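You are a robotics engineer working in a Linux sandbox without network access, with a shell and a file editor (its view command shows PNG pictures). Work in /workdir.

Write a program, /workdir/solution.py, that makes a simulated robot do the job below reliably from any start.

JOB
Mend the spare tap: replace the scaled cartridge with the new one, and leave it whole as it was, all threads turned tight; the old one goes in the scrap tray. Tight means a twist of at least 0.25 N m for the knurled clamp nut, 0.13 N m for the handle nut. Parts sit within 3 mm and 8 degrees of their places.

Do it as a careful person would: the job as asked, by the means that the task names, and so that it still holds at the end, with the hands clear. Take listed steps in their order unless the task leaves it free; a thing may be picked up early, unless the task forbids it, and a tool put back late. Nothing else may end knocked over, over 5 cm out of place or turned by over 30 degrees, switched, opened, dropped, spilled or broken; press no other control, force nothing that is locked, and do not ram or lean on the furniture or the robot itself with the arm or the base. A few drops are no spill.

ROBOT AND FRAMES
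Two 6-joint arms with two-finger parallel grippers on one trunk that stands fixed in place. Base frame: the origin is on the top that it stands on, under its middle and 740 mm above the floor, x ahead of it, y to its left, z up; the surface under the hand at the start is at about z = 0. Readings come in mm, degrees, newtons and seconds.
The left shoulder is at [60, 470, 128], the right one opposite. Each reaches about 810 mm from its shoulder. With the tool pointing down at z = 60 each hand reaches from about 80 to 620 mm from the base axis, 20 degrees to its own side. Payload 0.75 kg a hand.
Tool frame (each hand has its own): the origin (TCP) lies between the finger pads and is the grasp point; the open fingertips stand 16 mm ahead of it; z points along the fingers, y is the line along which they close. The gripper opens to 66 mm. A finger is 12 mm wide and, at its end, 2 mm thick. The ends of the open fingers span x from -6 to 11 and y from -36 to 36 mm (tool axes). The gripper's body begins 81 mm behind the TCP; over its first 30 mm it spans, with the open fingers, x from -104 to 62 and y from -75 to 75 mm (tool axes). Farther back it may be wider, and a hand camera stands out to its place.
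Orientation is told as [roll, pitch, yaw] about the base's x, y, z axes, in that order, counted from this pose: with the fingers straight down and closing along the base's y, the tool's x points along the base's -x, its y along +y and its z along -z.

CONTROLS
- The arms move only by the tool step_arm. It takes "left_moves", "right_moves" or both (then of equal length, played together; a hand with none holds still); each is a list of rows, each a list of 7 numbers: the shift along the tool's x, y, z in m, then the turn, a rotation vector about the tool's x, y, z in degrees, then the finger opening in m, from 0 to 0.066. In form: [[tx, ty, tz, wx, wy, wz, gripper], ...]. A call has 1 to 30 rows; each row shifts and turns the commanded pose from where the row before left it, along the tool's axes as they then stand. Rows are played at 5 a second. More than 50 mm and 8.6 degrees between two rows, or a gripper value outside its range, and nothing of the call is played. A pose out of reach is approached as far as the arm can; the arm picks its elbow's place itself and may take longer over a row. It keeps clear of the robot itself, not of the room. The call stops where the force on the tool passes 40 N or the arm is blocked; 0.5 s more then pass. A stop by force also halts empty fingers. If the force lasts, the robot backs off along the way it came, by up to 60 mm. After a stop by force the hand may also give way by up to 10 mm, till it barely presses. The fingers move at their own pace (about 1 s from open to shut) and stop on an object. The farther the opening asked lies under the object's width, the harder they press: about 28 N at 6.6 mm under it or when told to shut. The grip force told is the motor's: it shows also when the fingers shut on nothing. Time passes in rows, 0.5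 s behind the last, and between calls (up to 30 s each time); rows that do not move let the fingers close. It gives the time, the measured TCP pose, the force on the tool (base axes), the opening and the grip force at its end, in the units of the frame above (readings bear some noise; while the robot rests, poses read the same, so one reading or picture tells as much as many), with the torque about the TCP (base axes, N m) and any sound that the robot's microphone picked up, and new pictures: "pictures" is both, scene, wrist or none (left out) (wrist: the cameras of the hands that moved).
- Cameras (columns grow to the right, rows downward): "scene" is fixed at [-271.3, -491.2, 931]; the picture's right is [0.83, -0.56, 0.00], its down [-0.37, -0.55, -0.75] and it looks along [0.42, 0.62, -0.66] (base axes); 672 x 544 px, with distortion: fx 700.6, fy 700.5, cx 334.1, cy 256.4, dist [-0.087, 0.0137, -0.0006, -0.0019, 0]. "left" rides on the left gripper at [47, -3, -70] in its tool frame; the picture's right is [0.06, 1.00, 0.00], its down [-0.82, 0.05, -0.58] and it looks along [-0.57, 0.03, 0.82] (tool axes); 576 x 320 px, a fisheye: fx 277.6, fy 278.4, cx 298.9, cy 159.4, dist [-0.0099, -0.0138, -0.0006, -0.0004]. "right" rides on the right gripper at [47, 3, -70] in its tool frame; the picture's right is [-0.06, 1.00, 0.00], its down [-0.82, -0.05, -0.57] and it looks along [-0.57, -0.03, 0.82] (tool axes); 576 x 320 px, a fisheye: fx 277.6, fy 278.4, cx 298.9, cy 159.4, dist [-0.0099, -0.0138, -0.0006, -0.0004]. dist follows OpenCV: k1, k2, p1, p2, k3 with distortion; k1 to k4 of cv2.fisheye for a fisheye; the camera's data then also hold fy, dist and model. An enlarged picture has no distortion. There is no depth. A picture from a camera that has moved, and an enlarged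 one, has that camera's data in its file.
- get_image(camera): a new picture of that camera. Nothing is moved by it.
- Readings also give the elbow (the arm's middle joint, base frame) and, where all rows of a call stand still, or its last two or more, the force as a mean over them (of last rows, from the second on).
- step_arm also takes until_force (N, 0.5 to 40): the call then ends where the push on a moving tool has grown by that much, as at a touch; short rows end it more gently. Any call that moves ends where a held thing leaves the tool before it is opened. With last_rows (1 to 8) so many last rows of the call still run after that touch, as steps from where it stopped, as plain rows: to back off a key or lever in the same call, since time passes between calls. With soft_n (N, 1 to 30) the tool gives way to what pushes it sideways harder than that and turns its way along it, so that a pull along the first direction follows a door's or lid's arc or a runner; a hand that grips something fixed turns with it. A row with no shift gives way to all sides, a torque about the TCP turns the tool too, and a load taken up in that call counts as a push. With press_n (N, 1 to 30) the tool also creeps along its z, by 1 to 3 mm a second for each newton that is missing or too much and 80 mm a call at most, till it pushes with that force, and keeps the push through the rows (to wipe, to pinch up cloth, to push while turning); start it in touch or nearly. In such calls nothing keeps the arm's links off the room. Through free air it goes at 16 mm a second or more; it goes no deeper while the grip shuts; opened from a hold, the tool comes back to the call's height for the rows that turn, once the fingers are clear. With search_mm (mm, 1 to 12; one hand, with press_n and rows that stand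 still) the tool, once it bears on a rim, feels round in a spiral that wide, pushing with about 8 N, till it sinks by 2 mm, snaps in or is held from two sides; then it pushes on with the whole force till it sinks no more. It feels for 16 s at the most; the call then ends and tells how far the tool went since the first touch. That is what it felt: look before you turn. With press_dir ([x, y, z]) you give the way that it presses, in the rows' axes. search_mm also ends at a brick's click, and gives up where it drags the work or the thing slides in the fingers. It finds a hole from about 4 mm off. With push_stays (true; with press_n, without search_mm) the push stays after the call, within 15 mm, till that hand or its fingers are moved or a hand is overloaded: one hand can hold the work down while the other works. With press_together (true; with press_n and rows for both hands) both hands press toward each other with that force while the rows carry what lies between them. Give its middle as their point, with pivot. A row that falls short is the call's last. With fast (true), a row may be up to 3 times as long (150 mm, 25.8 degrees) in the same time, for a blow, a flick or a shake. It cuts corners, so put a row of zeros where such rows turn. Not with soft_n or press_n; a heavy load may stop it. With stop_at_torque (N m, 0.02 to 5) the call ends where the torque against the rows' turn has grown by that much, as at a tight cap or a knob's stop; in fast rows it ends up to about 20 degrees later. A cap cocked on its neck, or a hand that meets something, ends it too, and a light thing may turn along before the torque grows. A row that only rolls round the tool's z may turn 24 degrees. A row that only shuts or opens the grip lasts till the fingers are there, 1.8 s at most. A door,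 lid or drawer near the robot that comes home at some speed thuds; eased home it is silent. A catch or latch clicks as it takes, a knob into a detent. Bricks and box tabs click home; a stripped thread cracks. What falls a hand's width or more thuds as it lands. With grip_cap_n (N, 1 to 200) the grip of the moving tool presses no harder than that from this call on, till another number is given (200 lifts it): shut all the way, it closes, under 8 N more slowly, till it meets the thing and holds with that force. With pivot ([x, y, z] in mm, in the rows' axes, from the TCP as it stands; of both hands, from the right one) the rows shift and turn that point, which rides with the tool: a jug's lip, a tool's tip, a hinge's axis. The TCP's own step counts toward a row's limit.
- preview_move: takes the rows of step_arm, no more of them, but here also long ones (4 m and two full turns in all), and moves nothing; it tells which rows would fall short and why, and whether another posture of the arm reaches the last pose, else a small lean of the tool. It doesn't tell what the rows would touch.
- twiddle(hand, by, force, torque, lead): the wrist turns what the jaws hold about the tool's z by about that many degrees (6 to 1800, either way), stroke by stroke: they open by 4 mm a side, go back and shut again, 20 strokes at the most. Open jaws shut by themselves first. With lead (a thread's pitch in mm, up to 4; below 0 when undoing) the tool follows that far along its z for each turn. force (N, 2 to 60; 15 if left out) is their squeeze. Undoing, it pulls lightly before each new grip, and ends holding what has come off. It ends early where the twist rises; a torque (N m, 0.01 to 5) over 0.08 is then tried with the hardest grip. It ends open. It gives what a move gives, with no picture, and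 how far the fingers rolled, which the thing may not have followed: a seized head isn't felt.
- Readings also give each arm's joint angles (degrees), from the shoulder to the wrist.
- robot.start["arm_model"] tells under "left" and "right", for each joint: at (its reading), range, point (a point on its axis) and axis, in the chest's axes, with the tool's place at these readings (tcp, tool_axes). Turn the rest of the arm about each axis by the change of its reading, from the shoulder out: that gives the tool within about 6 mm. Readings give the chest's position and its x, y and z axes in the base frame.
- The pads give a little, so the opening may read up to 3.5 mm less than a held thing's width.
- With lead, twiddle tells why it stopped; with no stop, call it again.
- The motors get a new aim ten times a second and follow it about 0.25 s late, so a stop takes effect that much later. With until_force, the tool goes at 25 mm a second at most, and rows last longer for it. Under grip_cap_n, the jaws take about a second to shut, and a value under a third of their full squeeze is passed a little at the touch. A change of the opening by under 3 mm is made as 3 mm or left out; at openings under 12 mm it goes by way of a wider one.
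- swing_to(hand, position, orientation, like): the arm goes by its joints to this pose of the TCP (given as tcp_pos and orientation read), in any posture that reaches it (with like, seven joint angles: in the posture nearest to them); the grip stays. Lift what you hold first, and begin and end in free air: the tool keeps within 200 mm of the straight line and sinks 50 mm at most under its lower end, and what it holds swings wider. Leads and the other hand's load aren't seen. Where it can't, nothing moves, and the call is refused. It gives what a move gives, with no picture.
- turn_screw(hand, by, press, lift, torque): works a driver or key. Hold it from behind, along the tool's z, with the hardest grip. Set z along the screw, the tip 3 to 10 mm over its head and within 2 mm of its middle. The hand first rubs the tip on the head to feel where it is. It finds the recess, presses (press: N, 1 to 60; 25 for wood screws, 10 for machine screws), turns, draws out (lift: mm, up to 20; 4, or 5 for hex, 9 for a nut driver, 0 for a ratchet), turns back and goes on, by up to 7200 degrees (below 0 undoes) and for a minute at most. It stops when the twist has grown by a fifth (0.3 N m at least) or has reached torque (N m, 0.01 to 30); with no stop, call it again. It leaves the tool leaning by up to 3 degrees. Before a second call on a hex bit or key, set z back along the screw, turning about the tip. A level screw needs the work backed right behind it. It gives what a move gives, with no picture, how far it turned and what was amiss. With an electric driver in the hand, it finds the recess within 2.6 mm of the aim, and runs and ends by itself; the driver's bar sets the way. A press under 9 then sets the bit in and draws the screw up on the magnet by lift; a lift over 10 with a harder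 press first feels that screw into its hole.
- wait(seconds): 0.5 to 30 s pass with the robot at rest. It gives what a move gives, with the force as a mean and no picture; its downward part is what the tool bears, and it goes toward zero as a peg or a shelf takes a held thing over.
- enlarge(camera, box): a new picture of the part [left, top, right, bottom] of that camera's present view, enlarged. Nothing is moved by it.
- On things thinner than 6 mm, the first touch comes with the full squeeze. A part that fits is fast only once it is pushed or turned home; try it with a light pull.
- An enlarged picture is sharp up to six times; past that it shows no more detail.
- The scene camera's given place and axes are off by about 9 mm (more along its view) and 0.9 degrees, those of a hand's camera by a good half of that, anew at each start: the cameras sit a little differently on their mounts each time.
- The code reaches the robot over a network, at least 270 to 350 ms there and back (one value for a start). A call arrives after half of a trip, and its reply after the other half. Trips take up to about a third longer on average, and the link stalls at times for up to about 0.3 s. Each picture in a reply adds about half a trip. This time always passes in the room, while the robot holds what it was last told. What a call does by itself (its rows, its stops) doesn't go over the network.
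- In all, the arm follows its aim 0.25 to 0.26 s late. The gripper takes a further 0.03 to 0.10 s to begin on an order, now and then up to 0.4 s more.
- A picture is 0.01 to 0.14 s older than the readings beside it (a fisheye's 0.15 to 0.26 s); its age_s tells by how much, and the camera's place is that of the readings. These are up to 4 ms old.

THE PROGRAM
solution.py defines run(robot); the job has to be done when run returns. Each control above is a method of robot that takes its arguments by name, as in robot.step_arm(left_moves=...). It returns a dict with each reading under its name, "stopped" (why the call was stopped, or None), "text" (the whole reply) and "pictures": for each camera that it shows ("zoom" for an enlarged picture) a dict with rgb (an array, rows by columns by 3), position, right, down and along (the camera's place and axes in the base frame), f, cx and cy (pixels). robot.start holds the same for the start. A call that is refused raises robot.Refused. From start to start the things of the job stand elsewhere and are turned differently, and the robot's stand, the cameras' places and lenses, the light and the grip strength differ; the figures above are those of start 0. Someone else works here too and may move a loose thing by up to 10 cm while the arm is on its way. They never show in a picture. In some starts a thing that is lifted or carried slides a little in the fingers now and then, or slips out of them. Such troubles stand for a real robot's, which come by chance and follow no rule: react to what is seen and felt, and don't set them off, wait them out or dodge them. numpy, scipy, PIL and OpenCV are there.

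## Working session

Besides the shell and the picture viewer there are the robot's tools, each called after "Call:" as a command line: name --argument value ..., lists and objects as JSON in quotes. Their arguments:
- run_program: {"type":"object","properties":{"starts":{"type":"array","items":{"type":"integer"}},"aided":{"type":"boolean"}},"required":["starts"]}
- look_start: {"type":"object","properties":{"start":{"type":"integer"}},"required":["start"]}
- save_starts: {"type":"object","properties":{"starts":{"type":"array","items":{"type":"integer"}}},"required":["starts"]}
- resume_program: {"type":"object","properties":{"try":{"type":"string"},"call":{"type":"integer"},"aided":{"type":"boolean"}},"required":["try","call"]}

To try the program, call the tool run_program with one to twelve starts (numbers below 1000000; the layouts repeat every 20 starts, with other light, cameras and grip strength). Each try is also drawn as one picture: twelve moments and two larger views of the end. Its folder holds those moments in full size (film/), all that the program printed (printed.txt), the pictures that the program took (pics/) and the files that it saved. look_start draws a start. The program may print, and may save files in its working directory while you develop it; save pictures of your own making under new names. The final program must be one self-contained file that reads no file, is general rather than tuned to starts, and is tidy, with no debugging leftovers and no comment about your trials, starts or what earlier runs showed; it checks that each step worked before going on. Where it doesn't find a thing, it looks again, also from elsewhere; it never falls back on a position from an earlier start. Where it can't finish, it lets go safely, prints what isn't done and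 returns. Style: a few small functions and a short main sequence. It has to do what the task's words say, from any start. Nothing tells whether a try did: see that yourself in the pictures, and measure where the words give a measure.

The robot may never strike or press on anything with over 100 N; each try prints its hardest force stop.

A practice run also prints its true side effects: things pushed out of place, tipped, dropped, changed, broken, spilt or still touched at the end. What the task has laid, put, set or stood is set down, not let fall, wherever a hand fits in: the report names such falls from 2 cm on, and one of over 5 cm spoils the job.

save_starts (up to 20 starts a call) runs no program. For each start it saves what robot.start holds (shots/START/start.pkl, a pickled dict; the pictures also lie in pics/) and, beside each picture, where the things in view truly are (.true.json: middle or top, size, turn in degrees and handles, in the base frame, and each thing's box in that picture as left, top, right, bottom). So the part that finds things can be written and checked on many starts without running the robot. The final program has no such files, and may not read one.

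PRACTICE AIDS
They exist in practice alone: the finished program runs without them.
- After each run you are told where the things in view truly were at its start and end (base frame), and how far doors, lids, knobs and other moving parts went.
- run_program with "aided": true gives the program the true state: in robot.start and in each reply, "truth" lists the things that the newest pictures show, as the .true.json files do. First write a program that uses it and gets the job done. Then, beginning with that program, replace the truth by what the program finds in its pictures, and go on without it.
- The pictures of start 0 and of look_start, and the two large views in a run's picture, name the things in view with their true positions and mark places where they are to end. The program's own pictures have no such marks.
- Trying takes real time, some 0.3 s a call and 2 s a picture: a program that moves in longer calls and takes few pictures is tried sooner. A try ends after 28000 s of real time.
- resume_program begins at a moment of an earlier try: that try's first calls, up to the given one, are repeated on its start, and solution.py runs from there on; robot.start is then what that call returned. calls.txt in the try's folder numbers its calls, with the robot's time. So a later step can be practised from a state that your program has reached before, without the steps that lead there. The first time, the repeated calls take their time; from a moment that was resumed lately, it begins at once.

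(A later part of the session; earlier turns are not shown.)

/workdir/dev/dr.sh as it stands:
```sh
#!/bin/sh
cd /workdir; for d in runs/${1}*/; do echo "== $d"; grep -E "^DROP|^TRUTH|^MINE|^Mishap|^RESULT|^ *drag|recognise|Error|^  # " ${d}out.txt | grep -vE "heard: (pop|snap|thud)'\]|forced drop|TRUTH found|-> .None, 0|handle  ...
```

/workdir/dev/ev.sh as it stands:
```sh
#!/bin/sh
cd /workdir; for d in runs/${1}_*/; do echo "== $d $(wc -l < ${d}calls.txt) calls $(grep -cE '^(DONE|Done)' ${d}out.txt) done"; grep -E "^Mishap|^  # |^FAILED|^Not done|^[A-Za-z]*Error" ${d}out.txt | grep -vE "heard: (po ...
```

```bash
cd /workdir; for d in runs/051*/; do echo "== $d"; grep -E "^TRUTH fell|^RESULT|^Mishap|^ *drag|Error|^  # " $d/out.txt | grep -vE "heard: (pop|snap|thud)'\]" | sed -E 's/  +/ /g; s/TRUTH fell handle/fell/' | cut -c1-110 | tr '\n' '|' ; echo; done
```

```text
== runs/051_start101/
 # 100 preview_move ['every row is in reach']|RESULT 0 True n 131|fell [-247. 58. 14.] tilt 90 yaw 179.0| # 160 preview_move ['every row is in reach']| # 161 preview_move ['every row is in reach']| # 162 preview_move ['every row is in reach']| # 163 preview_move ['every row is in reach']| # 164 preview_move ['every row is in reach']| # 165 preview_move ['every row is in reach']| # 166 preview_move ['every row is in reach']| # 167 preview_move ['every row is in reach']| # 168 preview_move ['every row is in reach']| # 169 preview_move ['every row is in reach']| # 170 preview_move ['every row is in reach']| # 171 preview_move ['every row is in reach']| # 172 preview_move ['every row is in reach']| # 173 preview_move ['every row is in reach']| # 174 preview_move ['every row is in reach']| # 175 preview_move ['every row is in reach']| # 176 preview_move ['every row is in reach']| # 177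 preview_move ['every row is in reach']| # 178 preview_move ['every row is in reach']| # 179 preview_move ['every row is in reach']| # 180 preview_move ['every row is in reach']| # 181 preview_move ['every row is in reach']| # 202 preview_move ['every row is in reach']|RESULT 1 True n 252|fell [-161. 12. 10.] tilt 177 yaw -113.0| # 267 preview_move ['every row is in reach']| # 268 preview_move ['every row is in reach']| # 269 preview_move ['every row is in reach']| # 270 preview_move ['every row is in reach']| # 271 preview_move ['every row is in reach']| # 272 preview_move ['every row is in reach']| # 273 preview_move ['every row is in reach']| # 274 preview_move ['every row is in reach']| # 275 preview_move ['every row is in reach']| # 276 preview_move ['every row is in reach']| # 277 preview_move ['every row is in reach']| # 278 preview_move ['every row is in reach']| # 279 preview_move ['every row is in reach']| # 280 preview_move ['every row is in reach']| # 281 preview_move ['every row is in reach']| # 282 preview_move ['every row is in reach']| # 283 preview_move ['every row is in reach']| # 284 preview_move ['every row is in reach']| # 285 preview_move ['every row is in reach']| # 286 preview_move ['every row is in reach']| # 287 preview_move ['every row is in reach']| # 288 preview_move ['every row is in reach']| # 289 preview_move ['every row is in reach']| # 301 preview_move ['every row is in reach']| # 302 preview_move ['every row is in reach']| # 303 preview_move ['every row is in reach']| # 304 preview_move ['every row is in reach']| # 305 preview_move ['every row is in reach']| # 327 preview_move ['every row is in reach']| # 328 preview_move ['every row is in reach']| # 329 preview_move ['every row is in reach']| # 330 preview_move ['every row is in reach']|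 # 331 preview_move ['every row is in reach']| # 332 preview_move ['every row is in reach']| # 333 preview_move ['every row is in reach']| # 334 preview_move ['every row is in reach']| # 335 preview_move ['every row is in reach']| # 336 preview_move ['every row is in reach']| # 337 preview_move ['every row is in reach']| # 338 preview_move ['every row is in reach']| # 339 preview_move ['every row is in reach']| # 340 preview_move ['every row is in reach']| # 341 preview_move ['every row is in reach']| # 342 preview_move ['every row is in reach']| # 343 preview_move ['every row is in reach']| # 344 preview_move ['every row is in reach']| # 345 preview_move ['every row is in reach']| # 346 preview_move ['every row is in reach']| # 347 preview_move ['every row is in reach']| # 348 preview_move ['every row is in reach']| # 349 preview_move ['every row is in reach']| # 365 preview_move ['every row is in reach']| # 383 preview_move ['every row is in reach']| # 384 preview_move ['every row is in reach']| # 385 preview_move ['every row is in reach']| # 386 preview_move ['every row is in reach']| # 387 preview_move ['every row is in reach']| # 388 preview_move ['every row is in reach']| # 389 preview_move ['every row is in reach']| # 390 preview_move ['every row is in reach']| # 391 preview_move ['every row is in reach']| # 392 preview_move ['every row is in reach']| # 393 preview_move ['every row is in reach']| # 394 preview_move ['every row is in reach']| # 395 preview_move ['every row is in reach']| # 396 preview_move ['every row is in reach']| # 397 preview_move ['every row is in reach']| # 398 preview_move ['every row is in reach']| # 399 preview_move ['every row is in reach']| # 400 preview_move ['every row is in reach']| # 401 preview_move ['every row is in reach']| # 402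 preview_move ['every row is in reach']| # 403 preview_move ['every row is in reach']| # 404 preview_move ['every row is in reach']| # 405 preview_move ['every row is in reach']| # 406 preview_move ['every row is in reach']| # 407 preview_move ['every row is in reach']| # 408 preview_move ['every row is in reach']| # 409 preview_move ['every row is in reach']| # 410 preview_move ['every row is in reach']| # 411 preview_move ['every row is in reach']| # 412 preview_move ['every row is in reach']| # 413 preview_move ['every row is in reach']| # 414 preview_move ['every row is in reach']| # 424 preview_move ['every row is in reach']| # 444 preview_move ['every row is in reach']| # 445 preview_move ['every row is in reach']| # 446 preview_move ['every row is in reach']| # 447 preview_move ['every row is in reach']| # 448 preview_move ['every row is in reach']| # 449 preview_move ['every row is in reach']| # 450 preview_move ['every row is in reach']| # 451 preview_move ['every row is in reach']| # 452 preview_move ['every row is in reach']| # 453 preview_move ['every row is in reach']| # 454 preview_move ['every row is in reach']| # 455 preview_move ['every row is in reach']| # 456 preview_move ['every row is in reach']| # 457 preview_move ['every row is in reach']| # 458 preview_move ['every row is in reach']| # 459 preview_move ['every row is in reach']| # 460 preview_move ['every row is in reach']| # 461 preview_move ['every row is in reach']| # 462 preview_move ['every row is in reach']| # 463 preview_move ['every row is in reach']| # 476 preview_move ['every row is in reach']| # 492 preview_move ['every row is in reach']| # 493 preview_move ['every row is in reach']| # 494 preview_move ['every row is in reach']| # 495 preview_move ['every row is in reach']| # 496 preview_move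 ['every row is in reach']| # 497 preview_move ['every row is in reach']| # 498 preview_move ['every row is in reach']| # 499 preview_move ['every row is in reach']| # 500 preview_move ['every row is in reach']| # 501 preview_move ['every row is in reach']| # 502 preview_move ['every row is in reach']| # 503 preview_move ['every row is in reach']| # 504 preview_move ['every row is in reach']| # 505 preview_move ['every row is in reach']| # 506 preview_move ['every row is in reach']| # 507 preview_move ['every row is in reach']| # 508 preview_move ['every row is in reach']| # 509 preview_move ['every row is in reach']| # 510 preview_move ['every row is in reach']| # 511 preview_move ['every row is in reach']| # 512 preview_move ['every row is in reach']| # 513 preview_move ['every row is in reach']| # 514 preview_move ['every row is in reach']| # 515 preview_move ['every row is in reach']| # 516 preview_move ['every row is in reach']| # 517 preview_move ['every row is in reach']| # 518 preview_move ['every row is in reach']| # 519 preview_move ['every row is in reach']| # 520 preview_move ['every row is in reach']| # 535 preview_move ['every row is in reach']|RESULT 2 True n 579|
== runs/051_start105/
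 # 97 preview_move ['every row is in reach']|RESULT 0 True n 137|fell [ 1. 12. 161.] tilt 53 yaw 180.0|RESULT 1 True n 162|fell [-81. 173. 9.] tilt 8 yaw 167.0| # 192 preview_move ['every row is in reach']| # 193 preview_move ["left hand would fall short: row 12 (row 12: the arm would meet the robot's body; short b| # 194 preview_move ["left hand would fall short: row 12 (row 12: the arm would meet the robot's body; short b| # 195 preview_move ["left hand would fall short: row 12 (row 12: the arm would meet the robot's body; short b| # 196 preview_move ['every row is in reach']| # 205 preview_move ['every row is in reach']| # 230 preview_move ['every row is in reach']|RESULT 2 True n 250|fell [-126. 90. 10.] tilt 177 yaw 9.0| # 264 preview_move ['every row is in reach']| # 265 preview_move ['every row is in reach']| # 266 preview_move ['every row is in reach']| # 267 preview_move ['every row is in reach']| # 268 preview_move ['every row is in reach']| # 269 preview_move ['every row is in reach']| # 270 preview_move ['every row is in reach']| # 271 preview_move ['every row is in reach']| # 272 preview_move ['every row is in reach']| # 273 preview_move ['every row is in reach']| # 274 preview_move ['every row is in reach']| # 275 preview_move ['every row is in reach']| # 276 preview_move ['every row is in reach']| # 277 preview_move ['every row is in reach']| # 278 preview_move ['every row is in reach']| # 279 preview_move ['every row is in reach']| # 280 preview_move ['every row is in reach']| # 281 preview_move ['every row is in reach']| # 282 preview_move ['every row is in reach']| # 283 preview_move ['every row is in reach']| # 284 preview_move ['every row is in reach']| # 285 preview_move ['every row is in reach']| # 286 preview_move ['every row is in reach']| # 287 preview_move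 ['every row is in reach']| # 288 preview_move ['every row is in reach']| # 289 preview_move ['every row is in reach']| # 290 preview_move ['every row is in reach']| # 291 preview_move ['every row is in reach']| # 292 preview_move ['every row is in reach']| # 293 preview_move ['every row is in reach']| # 309 preview_move ['every row is in reach']| # 334 preview_move ['every row is in reach']| # 335 preview_move ['every row is in reach']| # 336 preview_move ['every row is in reach']| # 337 preview_move ['every row is in reach']| # 338 preview_move ['every row is in reach']| # 339 preview_move ['every row is in reach']| # 340 preview_move ['every row is in reach']| # 341 preview_move ['every row is in reach']| # 342 preview_move ['every row is in reach']| # 343 preview_move ['every row is in reach']| # 355 preview_move ['every row is in reach']| # 372 preview_move ['every row is in reach']| # 373 preview_move ['every row is in reach']| # 374 preview_move ['every row is in reach']| # 375 preview_move ['every row is in reach']| # 376 preview_move ['every row is in reach']| # 377 preview_move ['every row is in reach']| # 378 preview_move ['every row is in reach']| # 379 preview_move ['every row is in reach']| # 380 preview_move ['every row is in reach']| # 381 preview_move ['every row is in reach']| # 382 preview_move ['every row is in reach']| # 398 preview_move ['every row is in reach']|RESULT 3 True n 444|fell [-126. 49. 9.] tilt 8 yaw 148.0| # 459 preview_move ['every row is in reach']|RESULT 4 True n 472|fell [-82. 195. 14.] tilt 90 yaw -159.0| # 506 preview_move ['every row is in reach']| # 507 preview_move ['every row is in reach']| # 508 preview_move ['every row is in reach']| drag handle -> None n 528 t 1030| # 529 preview_move ['every row is in reach']| # 530 preview_move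 ['every row is in reach']| # 543 preview_move ['every row is in reach']|RESULT 5 True n 591| # 592 preview_move ['every row is in reach']|
== runs/051_start106/
 # 107 preview_move ['every row is in reach']|RESULT 0 True n 137|fell [-249. 104. 10.] tilt 177 yaw -40.0| # 174 preview_move ['every row is in reach']| # 175 preview_move ['every row is in reach']| # 176 preview_move ['every row is in reach']| # 177 preview_move ['every row is in reach']| # 178 preview_move ['every row is in reach']| # 179 preview_move ['every row is in reach']| # 180 preview_move ['every row is in reach']| # 181 preview_move ['every row is in reach']| # 182 preview_move ['every row is in reach']| # 183 preview_move ['every row is in reach']| # 184 preview_move ['every row is in reach']| # 185 preview_move ['every row is in reach']| # 186 preview_move ['every row is in reach']| # 187 preview_move ['every row is in reach']| # 188 preview_move ['every row is in reach']| # 189 preview_move ['every row is in reach']| # 190 preview_move ['every row is in reach']| # 191 preview_move ['every row is in reach']| # 192 preview_move ['every row is in reach']| # 193 preview_move ['every row is in reach']| # 194 preview_move ['every row is in reach']| # 195 preview_move ['every row is in reach']| # 196 preview_move ['every row is in reach']| # 197 preview_move ['every row is in reach']| # 198 preview_move ['every row is in reach']| # 199 preview_move ['every row is in reach']| # 200 preview_move ['every row is in reach']| # 201 preview_move ['every row is in reach']| # 202 preview_move ["left hand would fall short: row 12 (row 12: the arm would meet the robot's body; short b|RESULT 1 True n 327|fell [-94. 144. 9.] tilt 8 yaw -175.0| # 354 preview_move ['every row is in reach']| # 355 preview_move ['every row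 is in reach']| # 356 preview_move ['every row is in reach']| drag handle -> None n 379 t 816| # 380 preview_move ['every row is in reach']| # 381 preview_move ['every row is in reach']| # 382 preview_move ['every row is in reach']| # 383 preview_move ['every row is in reach']| # 384 preview_move ['every row is in reach']| # 385 preview_move ['every row is in reach']| # 386 preview_move ['every row is in reach']| # 387 preview_move ['every row is in reach']| # 388 preview_move ['every row is in reach']| # 389 preview_move ['every row is in reach']| # 390 preview_move ['every row is in reach']| # 391 preview_move ['every row is in reach']| # 392 preview_move ['every row is in reach']| # 393 preview_move ['every row is in reach']| # 394 preview_move ['every row is in reach']| # 395 preview_move ['every row is in reach']| # 396 preview_move ['every row is in reach']| # 397 preview_move ['every row is in reach']| # 398 preview_move ['every row is in reach']| # 399 preview_move ['every row is in reach']| # 400 preview_move ['every row is in reach']| # 401 preview_move ['every row is in reach']| # 402 preview_move ['every row is in reach']| # 403 preview_move ['every row is in reach']| # 404 preview_move ['every row is in reach']| # 405 preview_move ['every row is in reach']| # 406 preview_move ['every row is in reach']| # 407 preview_move ['every row is in reach']|RESULT 2 True n 458|fell [-53. 161. 10.] tilt 177 yaw -47.0| # 483 preview_move ['every row is in reach']| # 490 step_arm ["left hand out of reach, approached as far as the arm can: row 3 (row 3: the arm would meet t|Mishap: the arm was stopped (it would meet the robot).| # 504 preview_move ['every row is in reach']| # 505 preview_move ["left hand would fall short: row 12 (row 12: the arm would meet the robot's body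; short b|Mishap: there is no free spot for the handle.|Mishap: there is no free spot for the handle.|Mishap: there is no free spot for the handle.|Mishap: there is no free spot for the handle.|Mishap: there is no free spot for the handle.|RESULT 3 False|
== runs/051_start107/
 # 108 preview_move ['every row is in reach']|RESULT 0 True n 138|fell [-107. 76. 9.] tilt 8 yaw 162.0|RESULT 1 True n 162|fell [-109. -53. 9.] tilt 8 yaw 172.0|RESULT 2 True n 196|fell [-225. 72. 14.] tilt 90 yaw -5.0| # 232 preview_move ['every row is in reach']| # 233 preview_move ['every row is in reach']| # 234 preview_move ['every row is in reach']| # 235 preview_move ['every row is in reach']| # 236 preview_move ['every row is in reach']| # 237 preview_move ['every row is in reach']| # 238 preview_move ['every row is in reach']|RESULT 3 True n 291|fell [-110. 65. 9.] tilt 8 yaw 155.0|RESULT 4 True n 318|fell [-179. 69. 10.] tilt 177 yaw 156.0| # 352 preview_move ['every row is in reach']| # 353 preview_move ['every row is in reach']| # 354 preview_move ['every row is in reach']| # 355 preview_move ['every row is in reach']| # 356 preview_move ['every row is in reach']| # 357 preview_move ['every row is in reach']| # 358 preview_move ['every row is in reach']| # 359 preview_move ['every row is in reach']| # 360 preview_move ['every row is in reach']| # 361 preview_move ['every row is in reach']| # 362 preview_move ['every row is in reach']| # 363 preview_move ['every row is in reach']| # 364 preview_move ['every row is in reach']| # 365 preview_move ['every row is in reach']| # 366 preview_move ['every row is in reach']| # 367 preview_move ['every row is in reach']| # 368 preview_move ['every row is in reach']| # 369 preview_move ['every row is in reach']| # 370 preview_move ['every row is in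 reach']| # 371 preview_move ['every row is in reach']| # 372 preview_move ['every row is in reach']| # 373 preview_move ['every row is in reach']| # 374 preview_move ['every row is in reach']| # 375 preview_move ['every row is in reach']| # 376 preview_move ['every row is in reach']| # 377 preview_move ['every row is in reach']| # 378 preview_move ['every row is in reach']|Mishap: the handle is not where it was.|RESULT 5 True n 599|
== runs/051_start109/
 # 101 preview_move ['every row is in reach']|RESULT 0 True n 136|fell [-97. 82. 30.] tilt 89 yaw 150.0| # 187 preview_move ['every row is in reach']| # 188 preview_move ['every row is in reach']| # 199 preview_move ['every row is in reach']| # 224 preview_move ['every row is in reach']| # 225 preview_move ['every row is in reach']| # 226 preview_move ['every row is in reach']| # 227 preview_move ['every row is in reach']| # 228 preview_move ['every row is in reach']| # 229 preview_move ['every row is in reach']| # 230 preview_move ['every row is in reach']| # 231 preview_move ['every row is in reach']| # 256 preview_move ['every row is in reach']|RESULT 1 True n 298|fell [-177. 23. 9.] tilt 8 yaw 150.0| # 315 preview_move ['every row is in reach']|RESULT 2 True n 335|fell [120. 123. 9.] tilt 8 yaw 163.0|RESULT 3 True n 384|fell [-121. 51. 10.] tilt 177 yaw -8.0| # 410 preview_move ['every row is in reach']| # 411 preview_move ['every row is in reach']| # 412 preview_move ['every row is in reach']| # 413 preview_move ['every row is in reach']| # 414 preview_move ['every row is in reach']| # 415 preview_move ['every row is in reach']| # 416 preview_move ['every row is in reach']| # 417 preview_move ['every row is in reach']| # 418 preview_move ['every row is in reach']| # 419 preview_move ['every row is in reach']| # 420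 preview_move ['every row is in reach']| # 421 preview_move ['every row is in reach']| # 422 preview_move ['every row is in reach']| # 423 preview_move ['every row is in reach']| # 424 preview_move ['every row is in reach']| # 425 preview_move ['every row is in reach']| # 426 preview_move ['every row is in reach']| # 427 preview_move ['every row is in reach']| # 428 preview_move ['every row is in reach']| # 429 preview_move ['every row is in reach']| # 430 preview_move ['every row is in reach']| # 431 preview_move ['every row is in reach']| # 432 preview_move ['every row is in reach']| # 433 preview_move ['every row is in reach']| # 434 preview_move ['every row is in reach']| # 435 preview_move ['every row is in reach']| # 436 preview_move ['every row is in reach']| # 437 preview_move ['every row is in reach']| # 438 preview_move ['every row is in reach']| # 454 preview_move ['every row is in reach']|RESULT 4 True n 493|fell [-206. 46. 9.] tilt 8 yaw -149.0| # 530 preview_move ['every row is in reach']|RESULT 5 True n 557| # 558 preview_move ['every row is in reach']|
== runs/051_start110/
 # 107 preview_move ['every row is in reach']|RESULT 0 True n 141|fell [98. 25. 25.] tilt 18 yaw -131.0| # 168 preview_move ['every row is in reach']| # 169 preview_move ['every row is in reach']| # 170 preview_move ['every row is in reach']| # 171 preview_move ['every row is in reach']| # 189 step_arm ['stopped in row 5 (left hand): the held thing left the tool; the commanded pose is now the me|Mishap: the arm was stopped (stopped in row 5 (left hand): the held thing left the tool; the commanded pose is|RESULT 1 True n 224|fell [-122. 161. 14.] tilt 90 yaw -45.0| # 246 preview_move ['every row is in reach']| # 247 preview_move ['every row is in reach']| # 260 preview_move ['every row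 is in reach']| # 265 preview_move ['every row is in reach']| # 286 preview_move ['every row is in reach']| # 287 preview_move ['every row is in reach']| # 288 preview_move ['every row is in reach']| # 289 preview_move ['every row is in reach']| # 290 preview_move ['every row is in reach']| # 291 preview_move ['every row is in reach']| # 292 preview_move ['every row is in reach']| # 293 preview_move ['every row is in reach']| # 294 preview_move ['every row is in reach']| # 295 preview_move ['every row is in reach']| # 296 preview_move ['every row is in reach']|RESULT 2 True n 361|fell [-162. -92. 9.] tilt 8 yaw -31.0|RESULT 3 True n 406|fell [-87. 181. 9.] tilt 8 yaw 143.0| # 432 preview_move ['every row is in reach']|RESULT 4 True n 445|fell [-108. -135. 9.] tilt 8 yaw -28.0| # 467 preview_move ['every row is in reach']| # 468 preview_move ['every row is in reach']| # 469 preview_move ['every row is in reach']| # 495 preview_move ['every row is in reach']| # 518 preview_move ['every row is in reach']|RESULT 5 True n 531| # 532 preview_move ['every row is in reach']|
== runs/051_start112/
 # 98 preview_move ['every row is in reach']|RESULT 0 True n 136| # 139 step_arm ['heard: thud, thud']|fell [-112. -3. 10.] tilt 177 yaw 46.0| # 149 preview_move ['every row is in reach']| # 166 preview_move ['every row is in reach']|RESULT 1 True n 209|fell [-270. 12. 9.] tilt 8 yaw -145.0| # 260 step_arm ['stopped in row 5 (left hand): the held thing left the tool; the commanded pose is now the me|Mishap: the arm was stopped (stopped in row 5 (left hand): the held thing left the tool; the commanded pose is|RESULT 2 True n 289|fell [-174. -37. 10.] tilt 177 yaw -179.0| # 312 preview_move ['every row is in reach']| # 313 preview_move ['every row is in reach']| # 314 preview_move ['every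 row is in reach']| # 315 preview_move ['every row is in reach']| # 316 preview_move ['every row is in reach']| # 317 preview_move ['every row is in reach']| # 318 preview_move ['every row is in reach']| # 319 preview_move ['every row is in reach']| # 320 preview_move ['every row is in reach']| # 321 preview_move ['every row is in reach']| # 322 preview_move ['every row is in reach']| # 323 preview_move ['every row is in reach']| # 324 preview_move ['every row is in reach']| # 325 preview_move ['every row is in reach']| # 326 preview_move ['every row is in reach']| # 327 preview_move ['every row is in reach']| # 328 preview_move ['every row is in reach']| # 329 preview_move ['every row is in reach']| # 330 preview_move ['every row is in reach']| # 350 preview_move ['every row is in reach']| # 351 preview_move ['every row is in reach']| # 371 preview_move ['every row is in reach']| # 372 preview_move ['every row is in reach']| # 373 preview_move ['every row is in reach']| # 374 preview_move ['every row is in reach']| # 375 preview_move ['every row is in reach']| # 376 preview_move ['every row is in reach']| # 377 preview_move ['every row is in reach']| # 378 preview_move ['every row is in reach']| # 379 preview_move ['every row is in reach']| # 380 preview_move ['every row is in reach']| # 381 preview_move ['every row is in reach']| # 382 preview_move ['every row is in reach']| # 383 preview_move ['every row is in reach']| # 384 preview_move ['every row is in reach']| # 385 preview_move ['every row is in reach']| # 386 preview_move ['every row is in reach']| # 387 preview_move ['every row is in reach']| # 388 preview_move ['every row is in reach']| # 389 preview_move ['every row is in reach']| # 390 preview_move ['every row is in reach']| # 391 preview_move ['every row is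 in reach']| # 392 preview_move ['every row is in reach']| # 393 preview_move ['every row is in reach']| # 394 preview_move ['every row is in reach']| # 395 preview_move ['every row is in reach']| # 396 preview_move ['every row is in reach']| # 397 preview_move ['every row is in reach']| # 425 preview_move ['every row is in reach']|RESULT 3 True n 465|fell [-90. 93. 31.] tilt 154 yaw -81.0| # 488 preview_move ['every row is in reach']| # 489 preview_move ['every row is in reach']| # 490 preview_move ['every row is in reach']| # 491 preview_move ['every row is in reach']| # 492 preview_move ['every row is in reach']| # 493 preview_move ['every row is in reach']| # 494 preview_move ['every row is in reach']| # 495 preview_move ['every row is in reach']| # 496 preview_move ['every row is in reach']| # 497 preview_move ['every row is in reach']| # 498 preview_move ['every row is in reach']| # 499 preview_move ['every row is in reach']| # 500 preview_move ['every row is in reach']| # 501 preview_move ['every row is in reach']| # 502 preview_move ['every row is in reach']| # 503 preview_move ['every row is in reach']| # 504 preview_move ['every row is in reach']| # 505 preview_move ['every row is in reach']| # 506 preview_move ['every row is in reach']| # 507 preview_move ['every row is in reach']| # 508 preview_move ['every row is in reach']| # 509 preview_move ['every row is in reach']| # 510 preview_move ['every row is in reach']| # 511 preview_move ['every row is in reach']| # 512 preview_move ['every row is in reach']| # 513 preview_move ['every row is in reach']| # 514 preview_move ['every row is in reach']| # 515 preview_move ['every row is in reach']| # 516 preview_move ['every row is in reach']| # 517 preview_move ['every row is in reach']| # 518 preview_move ['every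 row is in reach']| # 519 preview_move ['every row is in reach']| # 520 preview_move ['every row is in reach']| # 521 preview_move ['every row is in reach']| # 522 preview_move ['every row is in reach']| # 523 preview_move ['every row is in reach']| # 524 preview_move ['every row is in reach']| # 525 preview_move ['every row is in reach']| # 526 preview_move ['every row is in reach']| # 527 preview_move ['every row is in reach']| # 528 preview_move ['every row is in reach']| # 529 preview_move ['every row is in reach']| # 530 preview_move ['every row is in reach']| # 531 preview_move ['every row is in reach']| # 532 preview_move ['every row is in reach']| # 533 preview_move ['every row is in reach']| # 534 preview_move ['every row is in reach']| # 553 preview_move ['every row is in reach']| # 585 preview_move ['every row is in reach']|RESULT 4 True n 596|
== runs/051_start113/
 # 97 preview_move ['every row is in reach']|RESULT 0 True n 122|fell [-46. 30. 42.] tilt 8 yaw 171.0| # 146 preview_move ['every row is in reach']| # 165 preview_move ['every row is in reach']|Mishap: the handle could not be set down.|RESULT 1 True n 308|fell [-163. 103. 14.] tilt 90 yaw -83.0| # 333 preview_move ['every row is in reach']| # 334 preview_move ['every row is in reach']| # 335 preview_move ['every row is in reach']|RESULT 2 True n 437|fell [-156. 99. 9.] tilt 8 yaw 40.0| # 472 preview_move ['every row is in reach']|RESULT 3 True n 483|fell [-125. 63. 10.] tilt 177 yaw -15.0| # 518 preview_move ['every row is in reach']|RESULT 4 True n 578|
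```

View /workdir/runs/051_start112/film.png

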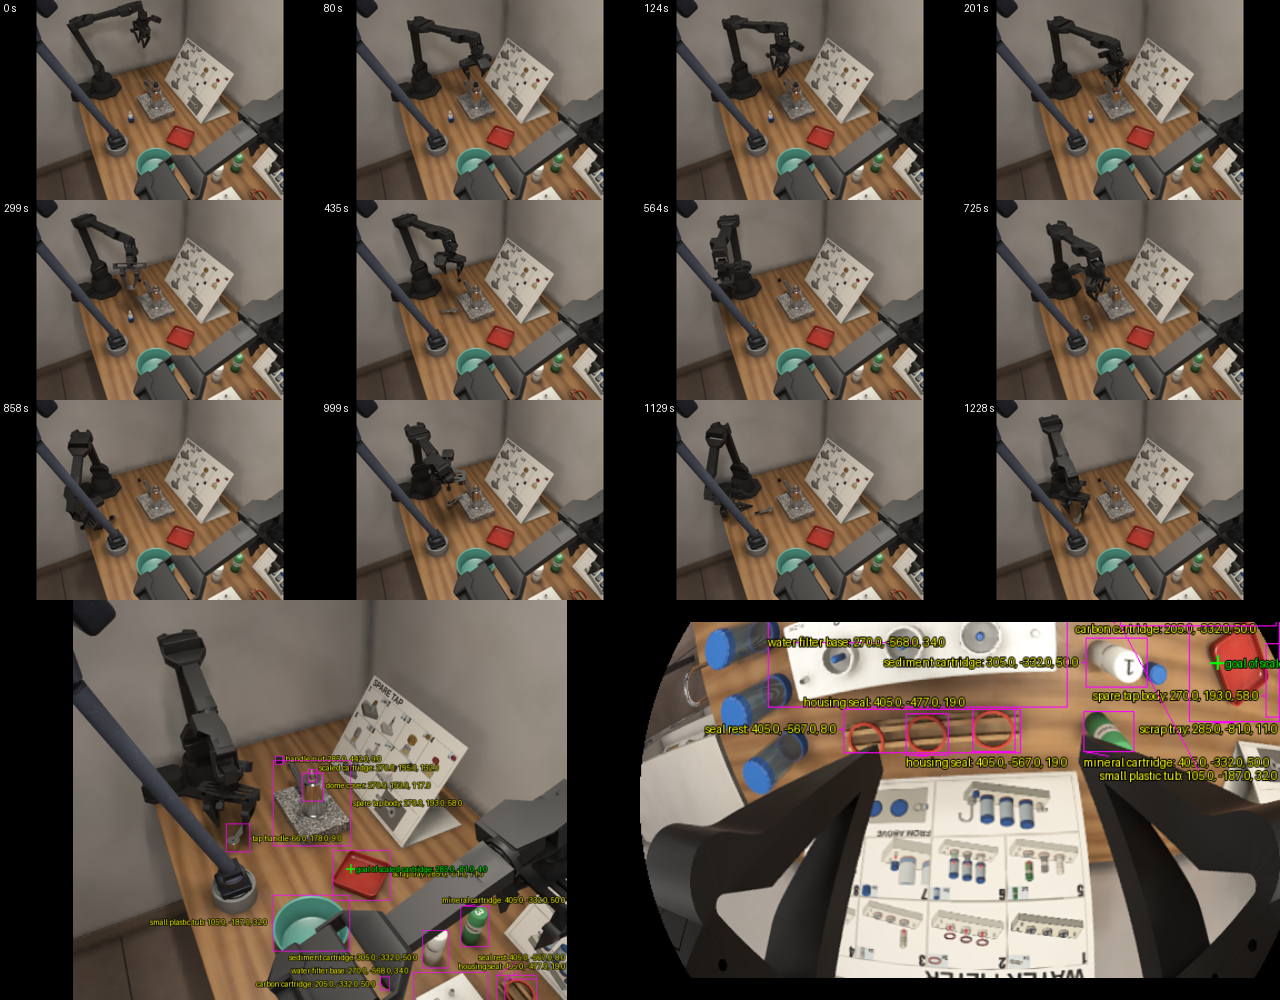

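```bash
cd /workdir; sed -i 's/"heard: (pop|snap|thud)'"'"'\\\]|/"every row is|heard: (pop|snap|thud)'"'"'\\]|/' dev/dr.sh; sed -i 's/grep -vE "heard/grep -vE "every row is|heard/' dev/ev.sh; grep -n "every row" dev/dr.sh dev/ev.sh | cut -c1-60; grep -v "every row is" runs/051_start106/out.txt | sed -n '/RESULT 2/,$p' | cut -c1-220 | head -60
```

```text
dev/dr.sh:2:cd /workdir; for d in runs/${1}*/; do echo "== $
dev/ev.sh:2:cd /workdir; for d in runs/${1}_*/; do echo "== 
RESULT 2 True n 458
DROP at -124 21 40 n 461
  # 462 step_arm ['heard: thud']
TRUTH fell handle [-53. 161.  10.] tilt 177 yaw -47.0
STATE droph2 call 465
 recognise handle [158.99 203.34   0.     0.     0.     0.  ] (., .) (., .) -> (None, 0) n 471 t 965
 recognise handle [209.36 310.44   0.     0.     0.     0.  ] (., .) (., .) -> ([ 193.07  290.75   26.62  -70.71 -164.09    4.94], 0.72) n 481 t 994
search handle -> [ 193.07  290.75   26.62  -70.71 -164.09    4.94] n 481 t 994
MINE  found handle [-53.69 160.04  13.03] tilt 177 yaw -47
TRUTH found handle [-53. 161.  10.] tilt 177 yaw -47.0
 way_up -> ([ 193.07  290.75   26.62  -70.71 -164.09    4.94], [  6.    -6.    -0.12 -19.61 -47.34 -42.05], False) n 483 t 994
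  fit 24 handle off [-3.19  1.83 -0.71  0.42  0.17 -0.24] share 0.57
  fit 25 handle off [ 0.28  1.43 -0.77  0.41 -0.44 -0.41] share 0.56
  # 490 step_arm ["left hand out of reach, approached as far as the arm can: row 3 (row 3: the arm would meet the robot's body; short by 5.0 mm and 0.0 degrees)"]
  close_on RAISES Trouble('the arm was stopped (it would meet the robot)') n 490
 pick_up RAISES Trouble('the arm was stopped (it would meet the robot)') n 490
Mishap: the arm was stopped (it would meet the robot).
TROUBLE n 490 p [-115.89  139.87   49.83] tilt [ -2.05 -47.95] yaw -1.7 F [-0.7 -0.3  5.2] M [ 0.11 -0.17  0.17] w 48.1 dz 0.00
   truth {'name': 'new cartridge', 'centre': [128.0, -53.0, 41.0], 'yaw': 131.0, 'tilt': 0, 'foot_top_z': [0.0, 81.0]}
   truth {'name': 'tap handle', 'centre': [217.0, 314.0, 10.0], 'yaw': -47.0, 'tilt': 177, 'foot_top_z': [-4.0, 24.0]}
   truth {'name': 'dome cover', 'centre': [270.0, 153.0, 117.0], 'yaw': 180.0, 'tilt': 0, 'foot_top_z': [92.0, 143.0]}
   truth {'name': 'handle nut', 'centre': [282.0, 441.0, 9.0], 'yaw': -85.0, 'tilt': 0, 'foot_top_z': [0.0, 18.0]}
   truth {'name': 'scaled cartridge', 'centre': [270.0, 155.0, 132.0], 'yaw': -180.0, 'tilt': 0, 'foot_top_z': [92.0, 173.0]}
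   truth {'name': 'spare tap body', 'centre': [270.0, 193.0, 58.0], 'yaw': 180.0, 'tilt': 0, 'foot_top_z': [0.0, 116.0]}
   truth {'name': 'sediment cartridge', 'centre': [305.0, -332.0, 50.0], 'yaw': -90.0, 'tilt': 0, 'foot_top_z': [0.0, 100.0]}
   truth {'name': 'carbon cartridge', 'centre': [205.0, -332.0, 50.0], 'yaw': -90.0, 'tilt': 0, 'foot_top_z': [0.0, 100.0]}
   truth {'name': 'mineral cartridge', 'centre': [405.0, -332.0, 50.0], 'yaw': -90.0, 'tilt': 0, 'foot_top_z': [0.0, 100.0]}
   truth {'name': 'scrap tray', 'centre': [338.0, -22.0, 11.0], 'yaw': -85.0, 'tilt': 0, 'foot_top_z': [0.0, 22.0]}
STATE trouble1 call 491
empty_hand handle -> False n 494 t 1034
 recognise handle [212.99 314.4    0.     0.     0.     0.  ] (., .) (., .) -> ([ 192.2   290.41   26.19  -70.8  -163.63    5.65], 0.76) n 502 t 1057
search handle -> [ 192.2   290.41   26.19  -70.8  -163.63    5.65] n 502 t 1057
MINE  found handle [-54.61 159.56  12.28] tilt 176 yaw -47
TRUTH found handle [-53. 161.  10.] tilt 177 yaw -47.0
  # 505 preview_move ["left hand would fall short: row 12 (row 12: the arm would meet the robot's body; short by 28.0 mm and 1.0 degrees; no clear posture reaches the last pose from here; it does with the tool turned by 
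 way_up -> ([ 192.2   290.41   26.19  -70.8  -163.63    5.65], [  0.    75.62  -0.16  19.61 -19.61  88.44], False) n 505 t 1057
  fit 26 handle off [ 0.37  0.   -1.18  0.7  -0.99  0.12] share 0.85
  fit 27 handle off [ 0.14 -0.26 -0.68  0.26 -0.58  0.08] share 0.65
 close_on -> None n 517 t 1098
    fit 28 handle off [ 9.3  -0.28  3.18 -0.89  2.04 -0.51] share 0.67
  inspect handle -> True n 521 t 1106
 lift handle [  0.    75.62  -0.16  19.61 -19.61  88.44] -> None n 521 t 1106
 pick_up RAISES Trouble('there is no free spot for the handle') n 521
Mishap: there is no free spot for the handle.
TROUBLE n 521 p [-23.03 189.13 131.5 ] tilt [  0.02 -27.57] yaw -136.5 F [ 0.4 -1.3 -4.4] M [-0.03 -0.07  0.07] w 17.0 dz 0.86
   truth {'name': 'new cartridge', 'centre': [128.0, -53.0, 41.0], 'yaw': 131.0, 'tilt': 0, 'foot_top_z': [0.0, 81.0]}
   truth {'name': 'stop ring', 'centre': [270.0, 153.0, 132.0], 'yaw': -180.0, 'tilt': 0, 'foot_top_z': [127.0, 137.0]}
   truth {'name': 'tap handle', 'centre': [238.0, 333.0, 76.0], 'yaw': -46.0, 'tilt': 110, 'foot_top_z': [25.0, 127.0]}
   truth {'name': 'dome cover', 'centre': [270.0, 153.0, 117.0], 'yaw': 180.0, 'tilt': 0, 'foot_top_z': [92.0, 143.0]}
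   truth {'name': 'handle nut', 'centre': [282.0, 441.0, 9.0], 'yaw': -85.0, 'tilt': 0, 'foot_top_z': [0.0, 18.0]}
   truth {'name': 'scaled cartridge', 'centre': [270.0, 155.0, 132.0], 'yaw': -180.0, 'tilt': 0, 'foot_top_z': [92.0, 173.0]}
   truth {'name': 'spare tap body', 'centre': [270.0, 193.0, 58.0], 'yaw': 180.0, 'tilt': 0, 'foot_top_z': [0.0, 116.0]}
   truth {'name': 'sediment cartridge', 'centre': [305.0, -332.0, 50.0], 'yaw': -90.0, 'tilt': 0, 'foot_top_z': [0.0, 100.0]}
   truth {'name': 'carbon cartridge', 'centre': [205.0, -332.0, 50.0], 'yaw': -90.0, 'tilt': 0, 'foot_top_z': [0.0, 100.0]}
   truth {'name': 'mineral cartridge', 'centre': [405.0, -332.0, 50.0], 'yaw': -90.0, 'tilt': 0, 'foot_top_z': [0.0, 100.0]}
STATE trouble2 call 522
 loosen -> True n 524 t 1112
 empty_hand RAISES Trouble('there is no free spot for the handle') n 525
Mishap: there is no free spot for the handle.
TROUBLE n 525 p [-24.95 188.96 225.67] tilt [  0.16 -27.01] yaw -136.4 F [-0.8 -0.5 -5.4] M [ 0.   -0.2   0.06] w 17.0 dz 1.30
```

```bash
cd /workdir; cat dev/dbg.py | head -90; cat tmp/b2.py
```

```text
import pickle, sys, traceback, time, functools
np.set_printoptions(precision=2, suppress=True, linewidth=170)
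KEEP={}; SHOTS=[]; G={}
class Spy:
    def __init__(s,robot): s.r=robot; s.start=robot.start; s.Refused=robot.Refused; s.n=0; s.log=[]; s.t=0
    def __getattr__(s,name):
        f=getattr(s.r,name)
        def g(**k):
            r=f(**k); s.n+=1; s.t=r.get('t',s.t)
            s.log.append((name,k,{a:b for a,b in r.items() if a not in('pictures','text')}))
            if r.get('truth'): G.setdefault('truth',{}).update({t['name']:t for t in r['truth']})
            extra=[l for l in r['text'].split('\n') if l and not l.startswith(('t:','left_','right_','chest','pictures')) and 'joints allow' not in l and 'of its own' not in l and l!='taken' and 'so far' not in l]
            if extra: print('  #',s.n,name,extra)
            return r
        return g
def state(a,tag,ref=None):
    p=a.pose if ref is None else inv(ref)@a.pose
    print(tag,'n',a.robot.n,'p',p[:3,3],'tilt',numbers(frame(rz=-heading(p))@p@DOWN)[3:5],'yaw %.1f'%heading(p),'F',a.force,'M',a.moment,'w',a.width,'dz %.2f'%(a.pose[2,3]-a.planned[2,3]))
def tell(a,*names):
    for t in a.robot.get_image(camera='scene').get('truth',[]):
        if any(n in t['name'] for n in names): print('   truth',{k:v for k,v in t.items() if k not in('box','size')})
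def short(v):
    if isinstance(v,np.ndarray) and v.shape==(4,4): return str(numbers(v))
    if isinstance(v,tuple): return '('+', '.join(short(x) for x in v)+')'
    if isinstance(v,(float,np.floating)): return '%.2f'%v
    if isinstance(v,Shape): return getattr(v,'name','tap')
    if isinstance(v,(View,Arm,Tap,Slab,list,dict)) or callable(v) or type(v).__name__=='Job': return '.'
    return str(v)
def trace(owner,name,args=True):
    f=owner[name] if isinstance(owner,dict) else getattr(owner,name)
    def g(*a,**k):
        G['d']=G.get('d',0)+1
        try: r=f(*a,**k)
        except Exception as e: print(' '*G['d']+name,'RAISES',repr(e),'n',G['spy'].n); raise
        finally: G['d']-=1
        print(' '*G['d']+name,*( [short(x) for x in a if short(x)!='.'] if args else []),'->',short(r),'n',G['spy'].n,'t %.0f'%G['spy'].t); sys.stdout.flush()
        return r
    if isinstance(owner,dict): owner[name]=g
    else: setattr(owner,name,g)
_fit=Shape.fit
def fit(self,views,guess,about,spans,spread):
    pose,share=_fit(self,views,guess,about,spans,spread)
    v=views[0]; im=v.rgb.copy()
    for p in v.project(apply(pose,self.whole(apply(inv(pose),v.pose[:3,3])))[:,0]):
        if abs(p).max()<5000: cv2.circle(im,tuple(int(round(c)) for c in p),1,(0,255,0),-1)
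    k=len(SHOTS); cv2.putText(im,'%d %s %.2f n%d'%(k,getattr(self,'name','tap'),share,G['spy'].n),(5,25),0,0.8,(255,255,0),2)
    cv2.imwrite('fit%03d.jpg'%k,im[...,::-1])
    SHOTS.append((getattr(self,'name','tap'),[('View',{**x.lens,'rgb':cv2.imencode('.png',x.rgb)[1]},x.pose,x.joints) for x in views],guess,about,spans,spread,pose,share))
    print(' '*G.get('d',0)+' fit',k,getattr(self,'name','tap'),'off',numbers(inv(about)@pose@inv(guess)@about),'share %.2f'%share)
    return pose,share
Shape.fit=fit
def plain(v):
    if isinstance(v,View): return ('View',v.lens,v.pose,v.joints)
    if isinstance(v,list): return [plain(x) for x in v]
    return v
def dev_run(robot,main):
    sys.stdout=open('out.txt','w'); G['truth']={}; spy=G['spy']=Spy(robot)
    try: main(spy)
    except Exception: traceback.print_exc(file=sys.stdout)
    finally:
        print('cpu',time.process_time())
        pickle.dump((robot.start,spy.log,{k:plain(v) for k,v in KEEP.items()}),open('log.pkl','wb')); pickle.dump(SHOTS,open('fits.pkl','wb')); sys.stdout.close(); sys.stdout=sys.__stdout__
def parts(): return {k:v for k,v in globals().items() if isinstance(v,Part)}
def keep_state(a,tap,tag):
    pickle.dump(dict(arm={k:v for k,v in a.__dict__.items() if k not in('robot','reply')},slab=tap.slab.__dict__,tap=(tap.drift,tap.on_slab,plain(tap.survey),tap.tray,tap.strays,tap.grey),
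        parts={k:{x:y for x,y in v.__dict__.items() if x in('pose','held','width')} for k,v in parts().items()}),open(f'state_{tag}.pkl','wb'))
    print('STATE',tag,'call',G.get('base',0)+a.robot.n)
def restore(robot,run,tag,base=0):
    S=pickle.load(open(f'/workdir/runs/{run}/state_{tag}.pkl','rb')); G['base']=base
    a=Arm.__new__(Arm); a.__dict__.update(S['arm']); a.robot=robot; a.note(robot.wait(seconds=0.5))
    tap=Tap.__new__(Tap); tap.arm=a; tap.slab=Slab.__new__(Slab); tap.slab.__dict__.update(S['slab']); tap.drift,tap.on_slab,V,tap.tray,tap.strays,tap.grey=S['tap']; tap.tried=[]; tap.survey=[View(*v[1:]) for v in V]
    for k,v in S['parts'].items(): globals()[k].__dict__.update(v)
    return a,tap
def side(a,name,p,r=48):
    L=pickle.load(open('/workdir/shots/0/start.pkl','rb'))['pictures']['scene']
    q=apply(inv(View(L).pose),np.array(p,float)+[-10,-5,0]); c=q[:2]/q[2]*L['f']+[L['cx'],L['cy']]
    KEEP.setdefault(name,[]).append(View(a.robot.enlarge(camera='scene',box=[int(c[0]-r),int(c[1]-r),int(c[0]+r),int(c[1]+r)])['pictures']['zoom']))
__name__='x'; exec(open('tmp/b1.py').read())
name,N,seed=sys.argv[1],int(sys.argv[2]),int(sys.argv[3]); part=globals()[name]; rng=np.random.default_rng(seed)
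def solve(tap):
    steps=[]
    for _ in range(6):
        w=way_up(a,tap,part,part.grasp)
        if w is None:
            try: tool,shift=way_out(a,tap,part)
            except Trouble: return steps+['FAIL']
            part.pose=shift@part.pose; steps.append('DRAG%d/%d'%(bearing(shift[:2,3]),lean(tool)))
            if tap.off_slab(part.pose[:3,3])>0 and part.pose[2,3]>32 and (part.pose@part.middle)[2,3]>38: part.pose=raised(part.pose,-33)
            continue
        pose,grasp,good=w
        r=room(tap,part,pose,grasp); tight='!' if r<1 else ''
        if good: return steps+['take'+tight]
        g=part.carried(pose,grasp); place=resting_place(a,tap,part,g); tight+='h'*(g is not grasp)+'/%d'%lean(place@g)
        steps.append('L%d%s>%d(%d,%d)'%(lean(pose@grasp),tight,np.degrees(np.arccos(place[2,2].clip(-1,1))),*(inv(tap.pose)@place@part.middle)[:2,3].round()))
        if not any(np.isclose(place[2,2],r[2,2],atol=.02) for r in part.rests):
            rest=part.rests[0]
            place=frame(*(place@part.middle)[:2,3],rz=heading(place))@rest
        part.pose=place
    return steps+['LOOP']
C=collections.Counter(); n=0
while n<N:
    s=rng.integers(20); tap=setup(s,COVERS.index(part)); k=rng.integers(len(part.rests))
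    xy=rng.normal([-40,0],[80,80]); p=tap.pose@frame(*xy,rz=rng.uniform(0,360))@part.rests[k]
    c=apply(p,[0,15,11] if part is HANDLE else part.middle[:3,3]); on=tap.off_slab(c)<-3
    if on: p=raised(p,SLAB_TOP)
    B=obstacles(tap,part)[1:]
    if gaps(apply(raised(p,.5),part.points),B).min()<=0 or xy[0]>100: continue
    n+=1; part.pose=p; t=time.time(); out=solve(tap); C[(int(k),bool(on),out[-1][:4])]+=1
    print(s,'rest',k,'slab' if on else '    ',rel(tap,part,p),' '.join(out),'%.0fs'%(time.time()-t),flush=True)
print(sorted(C.items()))
```

```bash
cd /workdir; cat dev/off.py | head -60; cat tmp/b1.py; ls runs/051_start106 | head -30
```

```text
import sys,pickle,glob,os
ns={}
src=''.join(open(f).read() for f in sorted(glob.glob('/workdir/dev/c[0-9]*_*.py')))
exec(compile(src,'core','exec'),globals())
np.set_printoptions(precision=2, suppress=True, linewidth=160)
def unplain(v):
    if isinstance(v,tuple) and len(v)==4 and isinstance(v[0],str) and v[0]=='View': return View(v[1],v[2],v[3])
    if isinstance(v,list): return [unplain(x) for x in v]
    return v
def load(run):
    st,log,K=pickle.load(open(f'/workdir/runs/{run}/log.pkl','rb')); return st,log,{k:unplain(v) for k,v in K.items()}
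def save(name,im): cv2.imwrite(f'/workdir/tmp/{name}.png',im[...,::-1] if im.ndim==3 else im)
class Fake:
    def __init__(s,st): s.start=st
def tile(ims,n=3,size=None):
    if size: ims=[cv2.resize(i,(size,int(i.shape[0]*size/i.shape[1])),interpolation=cv2.INTER_AREA) for i in ims]
    h=max(i.shape[0] for i in ims); w=max(i.shape[1] for i in ims)
    out=np.zeros((h*((len(ims)+n-1)//n),w*n,3),np.uint8)
    for k,i in enumerate(ims): out[k//n*h:k//n*h+i.shape[0],k%n*w:k%n*w+i.shape[1]]=i
    return out
def field(v):
    if not hasattr(v,'fld'):
        s=tones(v); gx,gy=cv2.Sobel(s,-1,1,0)/8,cv2.Sobel(s,-1,0,1)/8
        xx,yy,xy=(gx*gx).sum(2),(gy*gy).sum(2),(gx*gy).sum(2)
        v.fld=np.dstack([xx-yy,2*xy])/(xx+yy+0.02**2)[...,None]
    return v.fld
def circ(r,z,n=90):
    t=np.linspace(0,2*np.pi,n,endpoint=False)[:,None]+[0,0.002]
    return np.dstack([r*np.cos(t),r*np.sin(t),np.full(t.shape,float(z))])
def cscore(V,T,r,z):
    s=0
    for v in V:
        p,n,ins=across(v,apply(T,circ(r,z))); d=np.c_[n[:,0]**2-n[:,1]**2,2*n[:,0]*n[:,1]]
        s+=np.mean((sample(field(v),p[None])[0]*d).sum(1)*ins)
    return s/len(V)
def peaks(V,T,rs,zs,n=12):
    S=np.array([[cscore(V,T,r,z) for r in rs] for z in zs]).astype(np.float32)
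    m=(S==cv2.dilate(S,np.ones((7,5))))
    out=sorted([(round(float(S[i,j]),2),round(float(rs[j]),2),round(float(zs[i]),2)) for i,j in zip(*np.nonzero(m))],reverse=True)[:n]
    return out,S
def draw(v,pieces,col=(0,255,0),im=None):
    im=v.rgb.copy() if im is None else im
    for p in v.project(pieces[:,0]):
        if abs(p).max()<5000: im[max(0,int(round(p[1]))):int(round(p[1]))+1,max(0,int(round(p[0]))):int(round(p[0]))+1]=col; cv2.circle(im,tuple(int(round(c)) for c in p),1,col,-1)
    return im
def overlay(v,shape,pose,col=(0,255,0)):
    im=v.rgb.copy()
    for p in v.project(apply(pose,shape.whole(apply(inv(pose),v.pose[:3,3])))[:,0]):
        if abs(p).max()<5000: cv2.circle(im,tuple(int(round(c)) for c in p),1,col,-1)
    return im
def fits(run):
    out=[]
    for name,vs,guess,about,spans,spread,pose,share in pickle.load(open(glob.glob(f'/workdir/runs/{run}*/fits.pkl')[0],'rb')):
        out.append(dict(name=name,views=[View({**v[1],'rgb':cv2.imdecode(v[1]['rgb'],1)},v[2],v[3]) for v in vs],guess=guess,about=about,spans=spans,spread=spread,pose=pose,share=share))
    return out
exec(open('dev/off.py').read())
import time,collections
st,log,K=load('032_start3'); a=Arm(Fake(st))
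a.clears_base=lambda f,l: norm(apply(l,[(0,0,-35),(-62,0,-108)])-[*a.shoulder,30],axis=1).min()>180
LAY=pickle.load(open('tmp/layouts.pkl','rb'))
def setup(s,upto):
    t,new,yaw,tray=LAY[s]
    a.elbow_limit=max(508,t[1]+340); tap=Tap.__new__(Tap); tap.arm=a; tap.drift=np.eye(4); tap.on_slab=frame(*t); tap.tray=frame(*(t+tray),4); tap.strays=[]; tap.tried=[]
    for p in PARTS: p.pose=tap.pose@frame(z=p.seat)
    NEW.pose=frame(*(t+new),rz=yaw)
    for p in COVERS[:upto]: p.pose=next(places_for(a,tap,p,p.grasp,p.stances[0]))
    return tap
def rel(tap,part,pose): p=inv(tap.pose)@pose; return '(%d,%d,y%d)'%(*(p@part.middle)[:2,3].round(),round(heading(p)))
if __name__=='__main__':
  for s in range(20):
    t=time.time(); tap=setup(s,5); out=[]; p0=NEW.pose
    txt=' '.join(rel(tap,p,p.pose)+'r%.1f/j%d'%(room(tap,p,p.pose,p.grasp),a.solve(p.pose@p.grasp)[5]) for p in (HANDLE,CLAMP_NUT))
    OLD.pose=tap.tray
    for q in range(0,360,90):
        NEW.pose=p0@frame(rz=q)
        try:
            pose,grasp,good=way_up(a,tap,NEW,NEW.grasp if not near_mast(p0) else None); place=None if good else resting_place(a,tap,NEW,grasp)
            o='ok' if place is None else 'L%d>%s'%(lean(pose@grasp),rel(tap,NEW,place))
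            if place is not None:
                NEW.pose=place; o+='s%d'%sum(any(usable(a,tap,NEW,NEW.turned(NEW.pose,NEW.grasp,[u]))) for u in (90,0,-90,180,45,-45))
            out.append(o)
        except Trouble as e: out.append('FAIL')
    print(s,txt,sorted(set(out)),'%.1fs'%(time.time()-t))
calls.txt
film
film.png
fit000.jpg
fit001.jpg
fit002.jpg
fit003.jpg
fit004.jpg
fit005.jpg
fit006.jpg
fit007.jpg
fit008.jpg
fit009.jpg
fit010.jpg
fit011.jpg
fit012.jpg
fit013.jpg
fit014.jpg
fit015.jpg
fit016.jpg
fit017.jpg
fit018.jpg
fit019.jpg
fit020.jpg
fit021.jpg
fit022.jpg
fit023.jpg
fit024.jpg
fit025.jpg
fit026.jpg
```

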